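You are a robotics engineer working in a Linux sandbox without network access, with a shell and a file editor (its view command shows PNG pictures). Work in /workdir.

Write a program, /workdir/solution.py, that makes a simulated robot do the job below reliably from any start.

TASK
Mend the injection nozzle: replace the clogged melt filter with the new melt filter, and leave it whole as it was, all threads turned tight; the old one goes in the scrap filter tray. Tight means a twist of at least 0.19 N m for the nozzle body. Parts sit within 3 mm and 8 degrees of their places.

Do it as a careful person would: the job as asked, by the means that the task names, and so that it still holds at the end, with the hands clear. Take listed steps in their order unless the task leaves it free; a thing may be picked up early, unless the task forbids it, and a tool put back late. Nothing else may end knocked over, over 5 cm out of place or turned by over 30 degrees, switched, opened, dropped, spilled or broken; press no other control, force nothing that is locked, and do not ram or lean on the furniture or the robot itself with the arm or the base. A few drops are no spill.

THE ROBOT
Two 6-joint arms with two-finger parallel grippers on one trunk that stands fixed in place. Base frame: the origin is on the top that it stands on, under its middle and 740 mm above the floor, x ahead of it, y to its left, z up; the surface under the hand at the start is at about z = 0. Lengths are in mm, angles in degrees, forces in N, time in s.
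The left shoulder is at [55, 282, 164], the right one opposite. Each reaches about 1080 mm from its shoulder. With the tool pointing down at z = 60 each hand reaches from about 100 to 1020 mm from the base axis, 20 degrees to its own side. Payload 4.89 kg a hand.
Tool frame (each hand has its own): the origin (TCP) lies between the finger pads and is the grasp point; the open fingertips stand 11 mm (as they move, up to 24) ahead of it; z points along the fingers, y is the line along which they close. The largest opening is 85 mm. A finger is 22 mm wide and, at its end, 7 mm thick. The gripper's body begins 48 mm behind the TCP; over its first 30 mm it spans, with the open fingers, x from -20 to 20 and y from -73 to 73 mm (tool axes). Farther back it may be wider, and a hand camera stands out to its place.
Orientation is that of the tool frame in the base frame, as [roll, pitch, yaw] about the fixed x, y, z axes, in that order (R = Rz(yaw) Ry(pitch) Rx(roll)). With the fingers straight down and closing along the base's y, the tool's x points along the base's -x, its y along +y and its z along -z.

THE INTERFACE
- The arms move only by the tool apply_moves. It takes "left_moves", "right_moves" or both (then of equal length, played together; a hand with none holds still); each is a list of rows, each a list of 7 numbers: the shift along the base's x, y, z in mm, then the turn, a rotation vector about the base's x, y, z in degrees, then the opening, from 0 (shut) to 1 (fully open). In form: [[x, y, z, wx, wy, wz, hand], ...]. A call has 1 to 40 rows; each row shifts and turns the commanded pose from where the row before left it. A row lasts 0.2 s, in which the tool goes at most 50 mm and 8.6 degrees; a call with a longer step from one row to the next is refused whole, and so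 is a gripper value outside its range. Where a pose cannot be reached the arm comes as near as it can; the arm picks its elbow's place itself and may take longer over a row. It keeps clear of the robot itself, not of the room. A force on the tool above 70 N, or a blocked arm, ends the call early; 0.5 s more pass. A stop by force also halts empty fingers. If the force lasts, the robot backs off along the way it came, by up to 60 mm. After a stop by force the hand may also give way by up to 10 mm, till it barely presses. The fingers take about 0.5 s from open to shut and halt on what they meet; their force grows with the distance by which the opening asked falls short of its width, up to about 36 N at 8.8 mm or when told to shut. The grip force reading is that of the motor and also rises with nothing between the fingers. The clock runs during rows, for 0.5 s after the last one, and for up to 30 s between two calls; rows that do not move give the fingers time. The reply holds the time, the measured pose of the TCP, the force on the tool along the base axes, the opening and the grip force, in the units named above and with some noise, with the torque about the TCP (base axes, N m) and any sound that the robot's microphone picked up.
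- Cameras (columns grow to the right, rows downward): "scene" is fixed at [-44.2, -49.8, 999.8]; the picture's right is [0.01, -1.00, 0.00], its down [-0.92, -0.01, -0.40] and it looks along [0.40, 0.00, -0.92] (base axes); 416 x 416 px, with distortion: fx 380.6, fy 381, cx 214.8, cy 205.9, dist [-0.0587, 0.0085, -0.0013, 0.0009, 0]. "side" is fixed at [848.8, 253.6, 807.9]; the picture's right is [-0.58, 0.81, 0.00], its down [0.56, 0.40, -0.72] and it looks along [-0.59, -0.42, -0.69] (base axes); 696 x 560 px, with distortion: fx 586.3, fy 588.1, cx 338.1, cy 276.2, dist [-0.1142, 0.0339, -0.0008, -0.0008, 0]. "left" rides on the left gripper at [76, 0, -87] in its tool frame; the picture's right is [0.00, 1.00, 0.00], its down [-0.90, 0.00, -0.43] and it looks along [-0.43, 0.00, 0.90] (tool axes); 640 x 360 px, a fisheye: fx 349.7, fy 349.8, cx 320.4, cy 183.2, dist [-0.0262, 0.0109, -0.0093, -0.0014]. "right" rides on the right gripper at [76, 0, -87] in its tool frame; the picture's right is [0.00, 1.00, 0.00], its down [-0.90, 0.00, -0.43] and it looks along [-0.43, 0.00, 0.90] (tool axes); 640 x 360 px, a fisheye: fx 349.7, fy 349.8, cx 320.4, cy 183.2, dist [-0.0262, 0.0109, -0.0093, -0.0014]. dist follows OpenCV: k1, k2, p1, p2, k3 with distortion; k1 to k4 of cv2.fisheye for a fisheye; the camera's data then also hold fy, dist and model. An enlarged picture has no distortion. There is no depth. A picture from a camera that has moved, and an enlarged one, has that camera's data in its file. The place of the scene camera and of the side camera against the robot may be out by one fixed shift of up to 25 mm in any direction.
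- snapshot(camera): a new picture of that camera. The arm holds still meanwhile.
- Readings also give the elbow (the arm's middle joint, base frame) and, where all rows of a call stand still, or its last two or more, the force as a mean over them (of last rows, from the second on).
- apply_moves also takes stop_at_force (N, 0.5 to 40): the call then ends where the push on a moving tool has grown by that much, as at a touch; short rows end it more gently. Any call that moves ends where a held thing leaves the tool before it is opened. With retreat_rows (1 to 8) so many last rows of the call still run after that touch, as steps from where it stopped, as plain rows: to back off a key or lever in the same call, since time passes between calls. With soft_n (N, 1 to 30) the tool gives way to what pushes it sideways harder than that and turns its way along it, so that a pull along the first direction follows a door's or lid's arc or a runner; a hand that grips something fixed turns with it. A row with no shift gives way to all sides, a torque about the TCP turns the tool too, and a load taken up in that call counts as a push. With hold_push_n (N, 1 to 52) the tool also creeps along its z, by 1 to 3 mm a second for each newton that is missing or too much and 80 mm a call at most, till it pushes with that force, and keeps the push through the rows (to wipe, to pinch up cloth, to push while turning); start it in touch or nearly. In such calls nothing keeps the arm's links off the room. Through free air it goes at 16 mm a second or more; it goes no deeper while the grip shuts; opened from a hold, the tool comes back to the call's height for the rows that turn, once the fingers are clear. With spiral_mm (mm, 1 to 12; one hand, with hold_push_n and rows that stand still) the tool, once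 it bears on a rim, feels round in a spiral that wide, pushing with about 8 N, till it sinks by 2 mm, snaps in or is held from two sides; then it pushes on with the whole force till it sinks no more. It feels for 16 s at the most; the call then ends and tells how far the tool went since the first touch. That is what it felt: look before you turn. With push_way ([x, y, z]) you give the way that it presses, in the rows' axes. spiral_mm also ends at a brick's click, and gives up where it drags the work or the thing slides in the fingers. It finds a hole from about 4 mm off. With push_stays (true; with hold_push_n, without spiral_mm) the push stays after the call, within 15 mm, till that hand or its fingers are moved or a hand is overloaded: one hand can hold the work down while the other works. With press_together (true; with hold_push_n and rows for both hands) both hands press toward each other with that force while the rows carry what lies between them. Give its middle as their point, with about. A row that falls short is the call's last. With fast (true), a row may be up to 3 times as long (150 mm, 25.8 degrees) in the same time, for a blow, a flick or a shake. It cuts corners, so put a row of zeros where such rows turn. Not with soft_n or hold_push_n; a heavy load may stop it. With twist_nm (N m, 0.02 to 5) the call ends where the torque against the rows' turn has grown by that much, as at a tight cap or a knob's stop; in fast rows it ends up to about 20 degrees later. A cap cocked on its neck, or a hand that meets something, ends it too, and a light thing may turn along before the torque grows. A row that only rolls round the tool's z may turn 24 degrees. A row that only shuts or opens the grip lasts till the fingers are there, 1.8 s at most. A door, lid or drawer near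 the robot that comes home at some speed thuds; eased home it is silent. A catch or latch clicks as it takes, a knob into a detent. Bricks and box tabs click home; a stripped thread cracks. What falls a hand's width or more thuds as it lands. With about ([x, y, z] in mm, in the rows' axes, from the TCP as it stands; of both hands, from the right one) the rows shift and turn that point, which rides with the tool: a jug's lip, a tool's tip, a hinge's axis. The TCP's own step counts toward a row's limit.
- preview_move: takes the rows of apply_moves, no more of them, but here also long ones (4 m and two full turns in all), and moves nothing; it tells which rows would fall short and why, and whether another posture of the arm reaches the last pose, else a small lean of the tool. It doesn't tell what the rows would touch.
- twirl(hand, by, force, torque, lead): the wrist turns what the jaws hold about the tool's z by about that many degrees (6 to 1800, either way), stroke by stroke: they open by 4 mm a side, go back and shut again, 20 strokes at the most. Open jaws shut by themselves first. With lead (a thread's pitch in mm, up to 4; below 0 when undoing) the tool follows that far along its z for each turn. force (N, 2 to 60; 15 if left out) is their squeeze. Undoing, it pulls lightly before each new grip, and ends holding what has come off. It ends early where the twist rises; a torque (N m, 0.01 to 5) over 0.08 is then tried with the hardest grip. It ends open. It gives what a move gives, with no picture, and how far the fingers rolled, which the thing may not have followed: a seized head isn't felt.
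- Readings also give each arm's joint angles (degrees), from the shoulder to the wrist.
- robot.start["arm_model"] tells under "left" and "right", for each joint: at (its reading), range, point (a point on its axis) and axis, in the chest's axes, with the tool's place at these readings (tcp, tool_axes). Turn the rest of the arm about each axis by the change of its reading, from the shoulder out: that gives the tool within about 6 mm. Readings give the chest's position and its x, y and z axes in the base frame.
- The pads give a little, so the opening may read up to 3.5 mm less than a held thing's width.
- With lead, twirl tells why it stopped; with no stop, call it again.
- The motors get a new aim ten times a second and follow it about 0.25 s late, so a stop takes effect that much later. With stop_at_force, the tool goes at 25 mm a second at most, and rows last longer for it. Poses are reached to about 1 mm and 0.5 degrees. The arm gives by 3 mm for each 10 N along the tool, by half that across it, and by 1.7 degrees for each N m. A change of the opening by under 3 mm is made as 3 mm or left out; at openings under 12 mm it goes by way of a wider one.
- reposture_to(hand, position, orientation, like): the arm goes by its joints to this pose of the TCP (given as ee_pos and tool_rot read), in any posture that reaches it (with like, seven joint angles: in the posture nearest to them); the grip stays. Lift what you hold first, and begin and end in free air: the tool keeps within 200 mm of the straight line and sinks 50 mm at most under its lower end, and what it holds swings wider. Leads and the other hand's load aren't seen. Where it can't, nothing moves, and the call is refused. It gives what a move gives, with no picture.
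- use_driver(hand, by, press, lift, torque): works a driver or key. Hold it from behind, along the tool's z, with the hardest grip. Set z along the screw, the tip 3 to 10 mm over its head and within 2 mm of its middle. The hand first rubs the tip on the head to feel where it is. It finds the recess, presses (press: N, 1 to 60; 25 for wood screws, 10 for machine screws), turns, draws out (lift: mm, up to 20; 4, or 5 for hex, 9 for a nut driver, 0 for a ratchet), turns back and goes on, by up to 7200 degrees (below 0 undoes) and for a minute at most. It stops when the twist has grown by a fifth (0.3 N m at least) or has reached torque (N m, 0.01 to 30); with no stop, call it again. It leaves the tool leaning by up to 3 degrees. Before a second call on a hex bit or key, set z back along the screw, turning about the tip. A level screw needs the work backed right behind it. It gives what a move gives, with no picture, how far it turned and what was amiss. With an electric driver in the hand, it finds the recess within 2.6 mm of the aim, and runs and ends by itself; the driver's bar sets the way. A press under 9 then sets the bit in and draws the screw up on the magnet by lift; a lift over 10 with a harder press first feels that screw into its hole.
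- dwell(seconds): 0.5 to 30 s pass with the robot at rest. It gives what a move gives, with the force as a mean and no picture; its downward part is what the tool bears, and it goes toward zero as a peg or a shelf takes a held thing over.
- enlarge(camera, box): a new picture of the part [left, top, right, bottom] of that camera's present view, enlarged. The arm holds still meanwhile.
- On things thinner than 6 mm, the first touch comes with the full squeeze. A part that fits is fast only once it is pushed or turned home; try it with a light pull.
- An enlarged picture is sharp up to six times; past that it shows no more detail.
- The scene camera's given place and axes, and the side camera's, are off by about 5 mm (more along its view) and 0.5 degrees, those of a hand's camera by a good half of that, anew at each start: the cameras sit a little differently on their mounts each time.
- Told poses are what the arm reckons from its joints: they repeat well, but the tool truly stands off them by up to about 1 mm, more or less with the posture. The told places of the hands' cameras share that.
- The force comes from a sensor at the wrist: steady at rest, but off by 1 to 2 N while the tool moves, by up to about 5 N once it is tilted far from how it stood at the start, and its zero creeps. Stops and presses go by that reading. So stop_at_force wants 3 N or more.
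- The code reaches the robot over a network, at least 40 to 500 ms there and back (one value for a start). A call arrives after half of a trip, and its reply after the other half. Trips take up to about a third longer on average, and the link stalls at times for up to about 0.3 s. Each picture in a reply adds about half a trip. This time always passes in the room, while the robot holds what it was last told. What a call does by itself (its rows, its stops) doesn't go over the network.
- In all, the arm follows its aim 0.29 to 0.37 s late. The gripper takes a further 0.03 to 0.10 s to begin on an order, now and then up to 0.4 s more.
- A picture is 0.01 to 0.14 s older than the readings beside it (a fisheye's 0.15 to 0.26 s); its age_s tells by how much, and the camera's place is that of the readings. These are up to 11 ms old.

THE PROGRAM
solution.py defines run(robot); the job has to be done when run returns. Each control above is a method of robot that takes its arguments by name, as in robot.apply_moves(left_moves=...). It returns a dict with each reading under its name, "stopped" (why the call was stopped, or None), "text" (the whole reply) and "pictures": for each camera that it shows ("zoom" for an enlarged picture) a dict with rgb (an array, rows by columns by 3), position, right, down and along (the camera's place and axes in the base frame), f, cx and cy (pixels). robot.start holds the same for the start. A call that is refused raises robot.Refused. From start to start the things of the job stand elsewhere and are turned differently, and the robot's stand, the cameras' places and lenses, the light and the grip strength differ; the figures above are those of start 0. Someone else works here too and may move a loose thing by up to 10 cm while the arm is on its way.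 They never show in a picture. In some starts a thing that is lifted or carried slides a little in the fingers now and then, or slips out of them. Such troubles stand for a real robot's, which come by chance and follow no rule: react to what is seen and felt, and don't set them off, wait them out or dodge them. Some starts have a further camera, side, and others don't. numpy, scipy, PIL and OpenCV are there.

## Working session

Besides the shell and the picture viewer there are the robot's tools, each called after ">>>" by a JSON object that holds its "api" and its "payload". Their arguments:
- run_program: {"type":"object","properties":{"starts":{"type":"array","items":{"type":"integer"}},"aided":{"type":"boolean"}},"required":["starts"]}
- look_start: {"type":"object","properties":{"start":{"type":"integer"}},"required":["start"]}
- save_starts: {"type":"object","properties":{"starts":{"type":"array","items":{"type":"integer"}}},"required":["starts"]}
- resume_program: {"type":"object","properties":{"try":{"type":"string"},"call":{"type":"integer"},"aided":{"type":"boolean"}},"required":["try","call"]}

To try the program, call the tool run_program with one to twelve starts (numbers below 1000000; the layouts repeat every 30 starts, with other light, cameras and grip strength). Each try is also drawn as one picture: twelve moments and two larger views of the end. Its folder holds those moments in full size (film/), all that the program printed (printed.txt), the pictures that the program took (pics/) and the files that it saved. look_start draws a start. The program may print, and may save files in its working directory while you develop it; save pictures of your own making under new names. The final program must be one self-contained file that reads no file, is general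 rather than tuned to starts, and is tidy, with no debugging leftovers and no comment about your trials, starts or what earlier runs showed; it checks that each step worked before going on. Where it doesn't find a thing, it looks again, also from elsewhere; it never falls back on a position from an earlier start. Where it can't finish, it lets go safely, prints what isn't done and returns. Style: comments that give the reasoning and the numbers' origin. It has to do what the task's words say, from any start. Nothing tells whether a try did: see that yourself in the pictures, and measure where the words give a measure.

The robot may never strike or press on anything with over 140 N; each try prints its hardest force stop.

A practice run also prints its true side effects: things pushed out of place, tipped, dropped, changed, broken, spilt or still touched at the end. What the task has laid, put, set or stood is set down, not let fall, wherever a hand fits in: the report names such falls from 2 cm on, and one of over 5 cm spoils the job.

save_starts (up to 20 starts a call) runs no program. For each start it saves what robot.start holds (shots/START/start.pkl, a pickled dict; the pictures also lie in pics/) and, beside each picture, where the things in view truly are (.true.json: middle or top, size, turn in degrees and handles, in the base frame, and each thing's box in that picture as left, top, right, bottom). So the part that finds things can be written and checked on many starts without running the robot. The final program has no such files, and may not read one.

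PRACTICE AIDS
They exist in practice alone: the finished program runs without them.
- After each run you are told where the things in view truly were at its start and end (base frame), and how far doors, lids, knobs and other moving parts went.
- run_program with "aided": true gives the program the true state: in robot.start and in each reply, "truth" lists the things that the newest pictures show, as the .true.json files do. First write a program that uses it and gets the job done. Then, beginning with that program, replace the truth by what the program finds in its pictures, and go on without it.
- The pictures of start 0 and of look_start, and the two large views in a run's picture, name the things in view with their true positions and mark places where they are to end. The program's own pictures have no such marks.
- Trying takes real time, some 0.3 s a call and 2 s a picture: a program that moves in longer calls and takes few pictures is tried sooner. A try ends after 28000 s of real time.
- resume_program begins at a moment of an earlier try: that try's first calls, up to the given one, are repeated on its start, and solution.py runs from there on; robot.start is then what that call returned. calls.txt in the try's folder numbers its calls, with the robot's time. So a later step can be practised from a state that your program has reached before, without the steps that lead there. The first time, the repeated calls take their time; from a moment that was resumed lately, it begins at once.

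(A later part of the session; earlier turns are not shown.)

View /workdir/v/m.png

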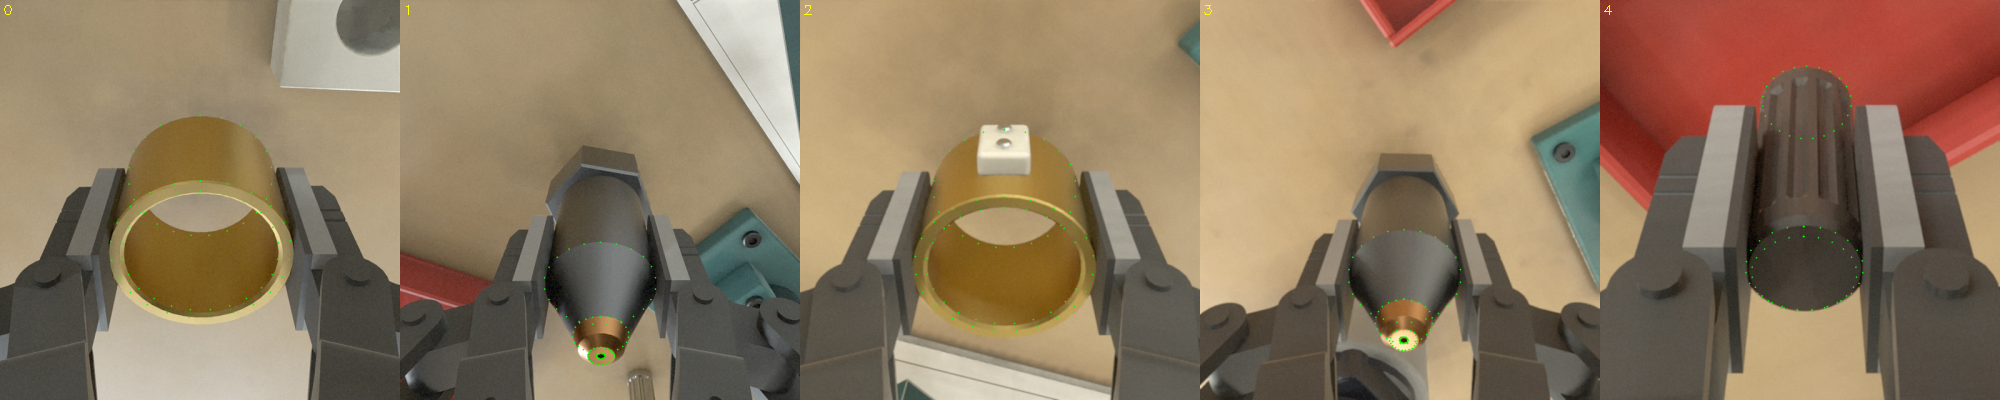

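```bash
cd /workdir && ls && cat build.sh && wc -l src/* && cat src/a_base.py src/b_flat.py
```

```text
__pycache__
build.sh
dl.py
dv.py
e1.py
e2.py
e3.py
e4.py
e5.py
e6.py
e7.py
g1.py
g2.py
lib0.py
mont.py
patch.py
pics
runs
shots
solution.py
src
start0
summ.py
t1.py
t2.py
t3.py
t4.py
t5.py
v
#!/bin/sh
cd /workdir/src && cat a_base.py b_flat.py c_round.py d_arm.py e_cell.py f_job.py $1 > ../solution.py && python3 -m py_compile ../solution.py
  126 src/a_base.py
   89 src/b_flat.py
  129 src/c_round.py
  201 src/d_arm.py
  122 src/e_cell.py
  382 src/f_job.py
   37 src/x1.py
   64 src/z_dev.py
 1150 total
import itertools
import math

import cv2
import numpy as np
from scipy.optimize import least_squares
from scipy.spatial.transform import Rotation

UP = np.array([0.0, 0.0, 1.0])


class Failed(Exception):
    """A step that could not be done; the text says which."""


def turn(axis, degrees):
    """Rotation matrices about one base axis, for one angle or an array of them."""
    a = np.radians(np.asarray(degrees, float))
    i, j = {"x": (1, 2), "y": (2, 0), "z": (0, 1)}[axis]
    m = np.zeros(a.shape + (3, 3)) + np.eye(3)
    m[..., i, i] = m[..., j, j] = np.cos(a)
    m[..., j, i] = np.sin(a)
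    m[..., i, j] = -np.sin(a)
    return m


def wrap(degrees, period=360.0):
    return (degrees + period / 2) % period - period / 2


def ramp(x, low, high):
    return np.clip((x - low) / (high - low), 0.0, 1.0)


def grid(*axes):
    """Every combination of the given values, one per row."""
    return np.stack(np.meshgrid(*axes, indexing="ij"), -1).reshape(-1, len(axes)).astype(float)


def span(reach, step):
    n = int(round(reach / step))
    return np.arange(-n, n + 1) * float(step)


class View:
    """A picture and the camera that took it."""

    def __init__(self, data, trim=np.zeros(6)):
        self.data = data
        self.rgb = np.asarray(data["rgb"])
        self.clear = np.ones(self.rgb.shape[:2], np.float32)
        self.maps = {}
        self.retrim(trim)

    def retrim(self, trim):
        """Correct the told place of the camera: a shift (mm) and a turn (degrees) in its own axes."""
        axes = np.column_stack([self.data[k] for k in ("right", "down", "along")]).astype(float)
        self.origin = np.asarray(self.data["position"], float) + axes @ trim[:3]
        self.axes = axes @ Rotation.from_rotvec(trim[3:], degrees=True).as_matrix()

    def pixels(self, points):
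        d = self.data
        p = (np.asarray(points, np.float32) - self.origin.astype(np.float32)) @ self.axes.astype(np.float32)
        x, y, z = p[..., 0], p[..., 1], np.maximum(p[..., 2], 1.0)
        k = [float(c) for c in d.get("dist", ())]
        if d.get("model") == "fisheye":
            r = np.maximum(np.hypot(x, y), 1e-6)
            t = np.arctan2(r, z)
            s = np.minimum(t * t, 1.5)
            gain = t * (1 + s * (k[0] + s * (k[1] + s * (k[2] + s * k[3])))) / r
            a, b = x * gain, y * gain
        else:
            a, b = x / z, y / z
            if k:
                s = np.minimum(a * a + b * b, 1.5)  # the polynomial folds back far outside the picture
                gain = 1 + s * (k[0] + s * (k[1] + s * k[4]))
                a, b = (a * gain + 2 * k[2] * a * b + k[3] * (s + 2 * a * a),
                        b * gain + 2 * k[3] * a * b + k[2] * (s + 2 * b * b))
        return np.stack([d["f"] * a + d["cx"], d.get("fy", d["f"]) * b + d["cy"]], -1).astype(np.float32)

    def scale(self, point):
        """Pixels per mm at a point."""
        offset = np.asarray(point, float) - self.origin
        return self.data["f"] / (np.linalg.norm(offset) if self.data.get("model") else offset @ self.axes[:, 2])

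    @staticmethod
    def read(image, uv):
        """Values of an image at pixel positions of shape (rows, columns, 2); 0 outside it."""
        return cv2.remap(image, np.ascontiguousarray(uv), None, cv2.INTER_LINEAR)

    def colour(self, name):
        """How well each pixel fits a material, 0 to 1.

        Log ratios of the channels do not change with exposure or shadow. In (red/green, green/blue)
        the teal paint lies near (-0.7, 0.05), the red tray near (1.5, 0.2), paper near (0.03, 0.05)
        and the brown table near (0.28, 0.45); the ramps lie about halfway between these.
        """
        if "teal" not in self.maps:
            r, g, b = np.log(cv2.GaussianBlur(self.rgb.astype(np.float32), (0, 0), 0.8) + 6).transpose(2, 0, 1)
            rg, gb = r - g, g - b
            brown = (rg > 0.12) & (rg < 0.55) & (gb > 0.22) & (gb < 0.8)
            rg0, gb0, g0 = (np.median(c[brown]) if brown.mean() > 0.02 else c0
                            for c, c0 in ((rg, 0.28), (gb, 0.45), (g, 4.6)))
            # The table is the widest brown thing in view, so it also tells the colour cast.
            rg, gb = rg - rg0 + 0.28, gb - gb0 + 0.45
            lit = ramp(g - g0, -1.5, -1.0)
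            self.maps.update(
                redness=rg,
                white=ramp(b - g0 + gb0, 0.1, 0.8) * ramp(-np.abs(rg + gb - 0.2), -0.5, -0.3),
                teal=ramp(-rg, 0.08, 0.3) * ramp(gb, -0.35, -0.15) * ramp(g0 - g, -0.3, 0.0),
                red=ramp(rg, 0.65, 0.95) * ramp(-gb, -0.9, -0.6),
                paper=ramp(-np.abs(rg + gb - 0.1), -0.4, -0.25) * ramp(g - g0, -0.4, 0.0),
                table=ramp(-np.hypot(rg - 0.28, 0.7 * (gb - 0.45)), -0.26, -0.14) * lit)
        return self.maps[name].astype(np.float32)

    def edges(self, blur):
        """Edge map as (cos, sin) of twice the gradient's angle, scaled from 0 (flat) to 1 (a stark edge)."""
        blur = round(max(0.7, blur), 1)
        if blur not in self.maps:
            image = np.log(cv2.GaussianBlur(self.rgb.astype(np.float32), (0, 0), blur) + 12)
            gx, gy = (cv2.Sobel(image, cv2.CV_32F, *order) * (blur / 8) for order in ((1, 0), (0, 1)))
            xx, yy, xy = (gx * gx).sum(2), (gy * gy).sum(2), (gx * gy).sum(2)
            strength = np.sqrt(xx + yy) + 1e-6
            gain = 1 / (strength * (strength + 0.08))  # a step of about 12 % in brightness counts half
            self.maps[blur] = np.dstack([(xx - yy) * gain, 2 * xy * gain]).astype(np.float32)
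        return self.maps[blur]


# Things known by their colours. A pattern is a list of (material, weight, points in the thing's axes).

def rectangle(half_u, half_v, z, step):
    """Points along the edge of a level rectangle."""
    u = np.linspace(-half_u, half_u, int(2 * half_u / step) + 2)
    v = np.linspace(-half_v, half_v, int(2 * half_v / step) + 2)[1:-1]
    return np.vstack([grid(u, [-half_v, half_v], [z]), grid([-half_u, half_u], v, [z])])


def on_board(points):
    """From (across, down) on the leaflet's sheet to its own axes: 420 x 303 mm, leaning back 30 degrees."""
    across, down = np.asarray(points, float).T
    return np.column_stack([across - 210, 55 - 0.5 * down, 263 - 0.866 * down])


def diamond(u, v, half_u, half_v):
    return [(u, v), (u - half_u, v), (u + half_u, v), (u, v - half_v), (u, v + half_v)]


PLATE = [("teal", 1.0, rectangle(56, 36, 11, 18)),  # 124 x 84 mm, 11 mm thick
         ("table", 0.6, rectangle(74, 54, 0, 30)),
         ("teal", -0.6, rectangle(70, 50, 8, 24)),
         ("teal", -0.2, grid([-10, 10], [-10, 10], [50]))]
SCREWED = [("teal", 1.0, np.vstack([grid([-59, -45, 45, 59], [-32, 32], [12]), grid([-52, 52], [-39, -25, 25, 39], [12])])),
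           ("teal", -1.0, grid([-54.5, -49.5, 49.5, 54.5], [-34.5, -29.5, 29.5, 34.5], [13])),
           ("teal", -0.5, rectangle(65, 45, 8, 20))]
TRAY = [("red", 1.0, np.vstack([rectangle(58, 38, 22, 20), rectangle(30, 15, 4, 30)])),  # 130 x 90 x 25 mm
        ("red", -0.8, rectangle(73, 53, 22, 20))]
LEAFLET = [("teal", 0.5, on_board(diamond(77, 108, 42, 20)[1:3] + [(77, 125), (176, 261), (248, 261), (212, 279)])),
           ("teal", 0.5, on_board(grid([297, 320, 376, 400], [204, 236, 268]))),
           ("paper", 0.7, on_board(np.vstack([grid([12, 142, 275], [55, 110, 160, 215, 285]),
                                              grid([408], [75, 115, 155]), grid([60, 170, 250], [190]),
                                              grid([310, 370], [15, 294]), grid([100, 180], [65])]))),
           ("paper", -0.5, on_board(np.vstack([grid([-12, 432], np.linspace(20, 290, 6)),
                                               grid(np.linspace(10, 410, 8), [-14, 320])])))]


def shown(views, material, points):
    """How well points (rows, columns, 3) fit a material, over the views that show them."""
    total, count = 0.0, 0.0
    for view in views:
        uv = view.pixels(points)
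        clear = view.read(view.clear, uv)
        total, count = total + clear * view.read(view.colour(material), uv), count + clear
    return total / np.maximum(count, 1)


def pattern_score(views, pattern, poses):
    """Fit of a pattern at poses (x, y, yaw), about 1 where it is seen whole."""
    scores = []
    for part in np.array_split(poses, len(poses) // 10000 + 1):
        axes = turn("z", part[:, 2]).transpose(0, 2, 1).astype(np.float32)
        origin = (part * (1, 1, 0))[:, None].astype(np.float32)
        scores.append(sum(weight * shown(views, material, points.astype(np.float32) @ axes + origin).mean(1)
                          for material, weight, points in pattern))
    return np.concatenate(scores) / sum(max(weight, 0) for _, weight, _ in pattern)


def peaks(poses, scores, count, apart):
    """The best poses that lie well apart from each other."""
    found, scores = [], scores.copy()
    while len(found) < count and np.isfinite(scores.max()):
        found.append(poses[np.argmax(scores)])
        scores[np.linalg.norm(poses[:, :2] - found[-1][:2], axis=1) < apart] = -np.inf
    return found


def climb(score, pose, steps, rounds):
    """Search round a pose on ever finer grids; returns the best pose and its score."""
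    steps = np.array(steps, float)
    for _ in range(rounds):
        poses = pose + grid(*[span(2 * s, s) if s else [0] for s in steps])
        scores = score(poses)
        pose = poses[scores > scores.max() - 1e-4].mean(0)  # colour scores have flat tops
        steps /= 2
    return pose, float(scores.max())


def find_pattern(views, pattern, centre, reach, yaws, step=12):
    """Best (x, y, yaw) of a pattern within reach of a centre, and its score."""
    def score(poses):
        return pattern_score(views, pattern, poses)

    poses = grid(centre[0] + span(reach, step), centre[1] + span(reach, step), yaws)
    turn_step = (yaws[1] - yaws[0]) / 2
    return max((climb(score, pose, (step / 2, step / 2, turn_step), 3)
                for pose in peaks(poses, score(poses), 5, 3 * step)), key=lambda found: found[1])
```

```bash
cd /workdir && cat src/c_round.py src/d_arm.py
```

```text
# Round parts are known by their outlines, since polished metal takes on the colours around it.

class Outline:
    """The edges that a turned part shows.

    rings: (radius, height over the foot, facing), facing +1 or -1 for a rim that is seen whole from
    above or from below, and 0 for one of which only the near half shows. walls: (radius, from, to).
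    """

    def __init__(self, rings, walls=(), count=20):
        angles = (np.arange(count) + 0.5) * 2 * np.pi / count
        rows = [(r, h, a, facing, 0) for r, h, facing in rings for a in angles]
        rows += [(r, h, side, 0, 1) for r, low, high in walls for side in (-1, 1)
                 for h in np.linspace(low, high, count // 4)]
        self.radius, self.height, self.angle, self.facing, wall = np.array(rows, np.float32).T
        self.wall = wall > 0

    def score(self, view, feet, axes, blur):
        """Mean agreement (-1 to 1) of the picture's edges with the part, for each foot and axis."""
        feet, axes = (np.array(a, np.float32) for a in np.broadcast_arrays(feet, axes))
        edges = view.edges(blur * view.scale(feet.mean(0) + axes.mean(0) * self.height.max()))
        return np.concatenate([self.agreement(view, edges, feet[i:i + 4000], axes[i:i + 4000])
                               for i in range(0, len(feet), 4000)])

    def agreement(self, view, edges, feet, axes):
        sight = view.origin.astype(np.float32) - feet
        above = (sight * axes).sum(1, keepdims=True)
        near = sight - above * axes
        away = np.linalg.norm(near, axis=1, keepdims=True) + 1e-6
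        near /= away
        side = np.cross(axes, near)
        angle = np.where(self.wall, self.angle * np.arccos(np.minimum(self.radius / away, 1)), self.angle)
        cos, sin = np.cos(angle)[..., None], np.sin(angle)[..., None]
        axes, near, side = axes[:, None], near[:, None], side[:, None]
        points = feet[:, None] + self.height[:, None] * axes + self.radius[:, None] * (cos * near + sin * side)
        uv = view.pixels(points)
        du, dv = (view.pixels(points + 0.3 * np.where(self.wall[:, None], axes, cos * side - sin * near)) - uv).T
        found = view.read(edges, uv).T
        agreement = (found[0] * (dv * dv - du * du) - found[1] * 2 * du * dv) / (du * du + dv * dv + 1e-9)
        seen = np.where(self.wall, away > 1.5 * self.radius,
                        (cos[..., 0] * away > self.radius) | (self.facing * (above - self.height) > 0))
        # What lies outside the picture is left out, but can make up only a third of the whole.
        clear = seen * view.read(view.clear, uv)
        return (agreement.T * clear).sum(1) / np.maximum(clear.sum(1), 0.67 * seen.sum(1) + 1)

    def find_standing(self, view, foot, reach):
        """Foot (x, y, z) of the upright part within reach of a guess, and its score."""
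        def score(feet, blur=0.3):
            return self.score(view, feet, UP, blur)

        feet = foot + grid(span(reach, 1), span(reach, 1), [0])
        return max((climb(score, guess, (0.5, 0.5, 0), 3) for guess in peaks(feet, score(feet, 0.6), 4, 2.5)),
                   key=lambda found: found[1])


class Part:
    """One of the loose parts. Sizes in mm; grip is the height over its foot at which the TCP takes it."""

    def __init__(self, name, outline, width, radius, height, grip, seat):
        self.name, self.outline = name, outline
        self.width, self.radius, self.height, self.grip, self.seat = width, radius, height, grip, seat
        self.foot = None
        self.yaw = 0.0


TIP = Outline([(1.05, 90, 1), (3.4, 90, 1), (7.5, 84, 1)])
BODY = Outline([(1.05, 90, 1), (3.4, 90, 1), (7.5, 84, 1), (17.5, 66, 0)], [(17.5, 26, 62)])
BAND = Outline([(21.4, 32, 1), (18.6, 32, 1), (21.5, 0.5, 0)], [(21.5, 3, 29)])
FILTER = Outline([(8, 46, 1), (9, 45, 1), (9, 1, 0)], [(9, 5, 42)])
BORE = Outline([(9.3, 0, 1), (12.4, -0.5, 1), (13.5, -17, 0)])
SCREWS = grid([-52, 52], [-32, 32], [12.8])  # middles of the black heads in the plate's corners


def screw_centre(view, guess):
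    """Pixel of a corner screw, the patch that is not teal, or None where it is hidden."""
    u, v = np.meshgrid(span(8.5, 0.2), span(8.5, 0.2))
    radius = np.hypot(u, v)
    centre = np.array(guess, float)
    for _ in range(4):
        uv = view.pixels(centre + np.dstack([u, v, 0 * u]))
        redness = cv2.GaussianBlur(view.read(view.colour("redness"), uv), (0, 0), 1.5)
        paint, head = np.median(redness[(radius > 6.5) & (radius < 8.5)]), np.median(redness[radius < 3.5])
        if head - paint < 0.15 or view.read(view.clear, uv).min() < 1:
            return None
        patch = ramp((redness - paint) / (head - paint), 0.35, 0.65) * (radius < 7.5)
        centre[:2] += (patch * u).sum() / patch.sum(), (patch * v).sum() / patch.sum()
    if not 60 < patch.sum() * 0.04 < 105 or patch[radius > 6.5].mean() > 0.06:  # a 10 mm head covers 79 mm2
        return None
    return view.pixels(centre)


def fit_camera(views, plate, tip_height):
    """Camera correction and plate pose that explain the screws, and the tip, in close-ups from several poses."""
    sightings = []
    for view in views:
        rough, _ = find_pattern([view], SCREWED, plate, 14, plate[2] + span(6, 2), 2)
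        sightings += [(view, screw, screw_centre(view, guess)) for screw, guess in zip(SCREWS, placed(SCREWS, rough))]
        if tip_height:
            foot, score = TIP.find_standing(view, np.array([*rough[:2], tip_height - 90]), 8)
            sightings.append((view, tip_height * UP, view.pixels(foot + 90 * UP) if score > 0.3 else None))
    sightings = [s for s in sightings if s[2] is not None]

    def misfit(x):
        for view in views:
            view.retrim(x[:6])
        points = placed([point for _, point, _ in sightings], x[6:])
        return np.array([(view.pixels(p) - uv) / view.scale(p) for (view, _, uv), p in zip(sightings, points)])

    if len(sightings) < 10:
        raise Failed("the fixture's screws cannot be made out")
    # Sightings are good to about 0.2 mm; a hand camera sits some 4 mm and 0.3 degrees off its told place.
    prior = np.array([4, 4, 6, 0.35, 0.35, 0.35])
    start = np.concatenate([np.zeros(6), plate])
    x = start + least_squares(lambda dx: np.concatenate([misfit(start + dx).ravel() / 0.2, dx[:6] / prior]), np.zeros(9),
                              jac=lambda dx: np.column_stack([np.concatenate([(misfit(start + dx + e) - misfit(start + dx - e)).ravel() / 0.2, 2 * e[:6] / prior]) / 0.1 for e in 0.05 * np.eye(9)]),
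                              loss="soft_l1").x
    return x[:6], x[6:], np.linalg.norm(misfit(x), axis=1)


def terminal_yaw(views, foot):
    """Direction of the white terminal on a band that stands at foot, and how clearly it shows."""
    poses = grid([foot[0]], [foot[1]], np.arange(0, 360, 1.0))
    pattern = [("white", 1.0, grid([23, 25.5], [-4, -2, 0, 2, 4], [foot[2] + 23])),
               ("white", -1.0, grid([23, 25.5], [-10, -8, 8, 10], [foot[2] + 23]))]
    scores = pattern_score(views, pattern, poses)
    scores = np.convolve(np.tile(scores, 3), np.hanning(13) / 6, "same")[360:720]
    return float(np.argmax(scores)), float(scores.max())


# A pose of a hand is (x, y, z, yaw, tilt). At yaw 0 the fingers point down and close along y, with the
# camera toward -x. The tilt is about the closing line, so the pads stay upright on a standing part.

def tool_axes(poses):
    poses = np.asarray(poses, float)
    return turn("z", poses[..., 3]) @ turn("y", poses[..., 4]) @ np.diag([-1.0, 1.0, -1.0])


def at_height(poses, z):
    poses = np.array(poses, float)
    poses[..., 2] = z
    return poses


def backed(poses, distance):
    """Poses drawn back along the fingers."""
    poses = np.array(poses, float)
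    poses[..., :3] -= np.asarray(distance)[..., None] * tool_axes(poses)[..., 2]
    return poses


def gripper_balls(opening):
    """Balls (x, y, z, radius) in the tool frame that enclose the gripper and its camera."""
    tip = 24 - 13 * (opening / 85) ** 2.5  # the fingers swing on an arc: 24 mm ahead shut, 11 mm open
    finger = [(x, opening / 2 + 3.5, tip - back, 5) for x in (-6, 6) for back in (5, 15, 27)]
    finger += [(0, opening / 2 + 10, tip - 44, 15), (0, 44 + 0.11 * opening, -56, 20), (0, 22, -74, 25)]
    rest = [(0, 0, -112, 44), (0, 0, -150, 42), (0, 0, -195, 42), (83, 0, -98, 24), (55, 0, -122, 15),
            (-42, 0, -105, 26)]
    return np.array(finger + [(x, -y, z, r) for x, y, z, r in finger] + rest, float)


class Solid:
    """A box whose upright edges are rounded by a radius; with no length and width it is a cylinder."""

    def __init__(self, centre, half, radius=0.0, axes=np.eye(3)):
        self.centre, self.half, self.radius, self.axes = np.array(centre, float), np.array(half, float), radius, axes

    def distance(self, points):
        q = np.abs((points - self.centre) @ self.axes) - self.half
        level = np.linalg.norm(np.maximum(q[..., :2], 0), axis=-1) + np.minimum(q[..., :2].max(-1), 0) - self.radius
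        return np.hypot(np.maximum(level, 0), np.maximum(q[..., 2], 0)) + np.minimum(np.maximum(level, q[..., 2]), 0)


def post(xy, radius, height):
    return Solid((xy[0], xy[1], height / 2), (0, 0, height / 2), radius)


def block(place, half_u, half_v, height):
    return Solid((place[0], place[1], height / 2), (half_u, half_v, height / 2), axes=turn("z", place[2]))


def placed(points, place):
    """Points of a thing in the base frame, for its place (x, y, yaw)."""
    return np.asarray(points, float) @ turn("z", place[2]).T + (place[0], place[1], 0)


class Hand:
    """One arm with its gripper and camera. Link lengths are those of robot.start["arm_model"]."""

    def __init__(self, robot, side):
        self.robot, self.side = robot, side
        self.sign = 1 if side == "right" else -1
        self.shoulder = np.array([60.0, -420.0 * self.sign, 164.0])
        self.note(robot.start)
        self.opening = min(self.width, 85.0)
        self.lens = robot.start["pictures"][side]
        self.lens_frame = self.axes, self.pose[:3]
        self.trim = np.zeros(6)
        self.plate = None  # where this hand finds the fixture; the two arms differ by up to a millimetre
        self.load = None

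    def note(self, reply):
        position = np.array(reply[self.side + "_ee_pos"], float)
        self.axes = Rotation.from_euler("xyz", reply[self.side + "_tool_rot"], degrees=True).as_matrix()
        yaw = math.degrees(math.atan2(-self.axes[0, 1], self.axes[1, 1]))
        along = turn("z", -yaw) @ self.axes[:, 2]
        self.pose = self.unwound([*position, yaw, math.degrees(math.atan2(-along[0], -along[2]))])
        self.force = np.array(reply[self.side + "_wrist_force"], float)
        self.torque = np.array(reply[self.side + "_wrist_torque"], float)
        self.width = reply[self.side + "_width"]

    def heading(self, points):
        """Direction of the arm's plane for a wrist over these points: the wrist sits 134 mm inward of it."""
        d = np.asarray(points, float)[..., :2] - self.shoulder[:2]
        aside = np.arcsin(np.minimum(134 / np.linalg.norm(d, axis=-1), 1))
        return np.degrees(np.arctan2(d[..., 1], d[..., 0]) - self.sign * aside)

    def unwound(self, poses):
        """The same poses with the yaw that the last joint, good for less than a full turn, would take."""
        poses = np.array(poses, float)
        heading = self.heading(poses[..., :3] - 242 * tool_axes(poses)[..., 2])
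        poses[..., 3] = heading + wrap(poses[..., 3] - heading)
        return poses

    def body(self, poses, opening):
        """Balls (centres, radii) round the arm at each pose, and the slack to its own limits in mm or degrees."""
        axes = tool_axes(poses)
        wrist = poses[:, :3] - 242 * axes[..., 2]
        heading = self.heading(wrist)
        ahead, left = (turn("z", heading)[..., i] for i in (0, 1))
        inward = self.sign * left
        link = np.cross(axes[..., 2], left)
        link /= np.linalg.norm(link, axis=1, keepdims=True)
        knuckle = wrist - 100 * link
        fore_end = knuckle - 127 * inward
        out, up = ((fore_end - self.shoulder) * ahead).sum(1), fore_end[:, 2] - self.shoulder[2]
        reach = np.hypot(out, up)
        rise = np.arctan2(up, out) + np.arccos(np.clip((425 ** 2 + reach ** 2 - 392 ** 2) / (850 * reach), -1, 1))
        elbow = self.shoulder + 425 * (np.cos(rise)[:, None] * ahead + np.sin(rise)[:, None] * UP)
        roll = np.degrees(np.arctan2(-(axes[..., 1] * link).sum(1), -(axes[..., 0] * link).sum(1)))
        roll = poses[:, 3] - heading + wrap(roll - poses[:, 3] + heading)
        root = self.shoulder + 138 * inward
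        top = np.broadcast_to(self.shoulder, root.shape)
        chains = [(top - 130 * UP, top, 3, 70), (top, root, 3, 62), (root, elbow + 138 * inward, 8, 54),
                  (elbow + 138 * inward, elbow, 3, 60), (elbow + 7 * inward, fore_end, 14, 40),
                  (fore_end, knuckle, 4, 44), (knuckle, wrist, 3, 44)]
        gripper = gripper_balls(opening)
        centres = np.concatenate([np.linspace(a, b, n, axis=1) for a, b, n, _ in chains]
                                 + [poses[:, None, :3] + gripper[:, :3] @ axes.transpose(0, 2, 1)], 1)
        radii = np.concatenate([np.full(n, r) for _, _, n, r in chains] + [gripper[:, 3]])
        # The gripper against the arm's own column, shoulder and upper arm, the first 14 balls.
        own = ball_gap(centres[:, -len(gripper):], gripper[:, 3], centres[:, :14], radii[:14])
        # The links reach 817 mm, fold to 120 mm, and the last joint turns 175 degrees either way.
        return centres, radii, np.min([815 - reach, reach - 125, 172 - np.abs(roll), own], 0)

    def rests(self):
        """Poses in which this arm waits high up, ahead of its shoulder or swung out to its own side."""
        return [np.array([*(self.shoulder + turn("z", h) @ (470, 134 * self.sign, 0))[:2], 440, h, 0])
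                for h in (0, -45 * self.sign, -90 * self.sign)]

    def send(self, steps, still=0, **options):
        """Play rows of (shift, turn) at the present opening; returns why they were stopped, or None."""
        rows = [[*map(float, step), self.opening / 85] for step in list(steps) + [np.zeros(6)] * still]
        for start in range(0, len(rows), 40):
            reply = self.robot.apply_moves(**{self.side + "_moves": rows[start:start + 40]}, **options)
            self.note(reply)
            if reply["stopped"]:
                return reply["stopped"]
        return None

    def follow(self, path, still=2, **options):
        """Go through poses that lie one row apart, starting from where the hand is measured to be."""
        places = np.vstack([self.pose[:3], path[:, :3]])
        axes = np.concatenate([self.axes[None], tool_axes(path)])
        turns = Rotation.from_matrix(axes[1:] @ axes[:-1].transpose(0, 2, 1)).as_rotvec(degrees=True)
        return self.send(np.hstack([np.diff(places, axis=0), turns]), still, **options)

    def line(self, goal, step=40.0, **options):
        return self.follow(sampled([self.pose, goal], step)[1:], **options)

    def settle(self, goal):
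        """Take out what is left of an error; the joints do not follow steps under about 0.4 mm."""
        for _ in range(2):
            if (np.abs(self.pose - goal) > (0.45, 0.45, 1, 1, 0.45)).any():
                self.line(goal)

    def jaws(self, *openings):
        """Go through these openings in mm; a row that only changes the grip lasts till the fingers are there."""
        self.opening = openings[-1]
        rows = [[0.0] * 6 + [opening / 85] for opening in openings]
        self.note(self.robot.apply_moves(**{self.side + "_moves": rows + rows[-1:]}))

    def glance(self):
        """The camera's whole picture, with the fingers marked as hiding what is behind them."""
        view = View(self.robot.snapshot(camera=self.side)["pictures"][self.side], self.trim)
        for *centre, radius in gripper_balls(self.width)[:18]:
            centre = self.pose[:3] + self.axes @ centre
            cv2.circle(view.clear, tuple(map(int, view.pixels(centre))), int(1.3 * radius * view.scale(centre)), 0, -1)
        return view

    def close_up(self, points, margin):
        """An enlarged picture of some points with a margin in mm round them."""
        axes, position = self.lens_frame
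        moved = self.axes @ axes.T
        camera = {**self.lens, **{k: moved @ self.lens[k] for k in ("right", "down", "along")},
                  "position": self.pose[:3] + moved @ (self.lens["position"] - position)}
        view = View(camera, self.trim)
        uv = view.pixels(points)
        height, width = view.rgb.shape[:2]
        half = np.clip(np.ptp(uv, axis=0).max() / 2 + margin * view.scale(np.mean(points, 0)), 40, height / 2)
        u, v = np.clip((uv.min(0) + uv.max(0)) / 2, half, (width - half, height - half))
        box = [int(u - half), int(v - half), int(u + half), int(v + half)]
        return View(self.robot.enlarge(camera=self.side, box=box)["pictures"]["zoom"], self.trim)


def ball_gap(centres, radii, other_centres, other_radii):
    """Least gap between two sets of balls, for each pose."""
    squares = ((centres ** 2).sum(-1)[..., None] + (other_centres ** 2).sum(-1)[..., None, :]
               - 2 * centres @ other_centres.swapaxes(-1, -2))
    return (np.sqrt(np.maximum(squares, 0)) - radii[:, None] - other_radii).min((-1, -2))


def sampled(corners, step):
    """Poses along straight lines, at most step mm and 7.5 degrees apart (a row may turn 8.6)."""
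    path = [np.array(corners[:1], float)]
    for a, b in zip(corners, corners[1:]):
        rows = max(np.linalg.norm((b - a)[:3]) / step, np.linalg.norm((b - a)[3:]) / 7.5)
        path.append(np.linspace(a, b, max(1, math.ceil(rows)) + 1)[1:])
    return np.vstack(path)
```

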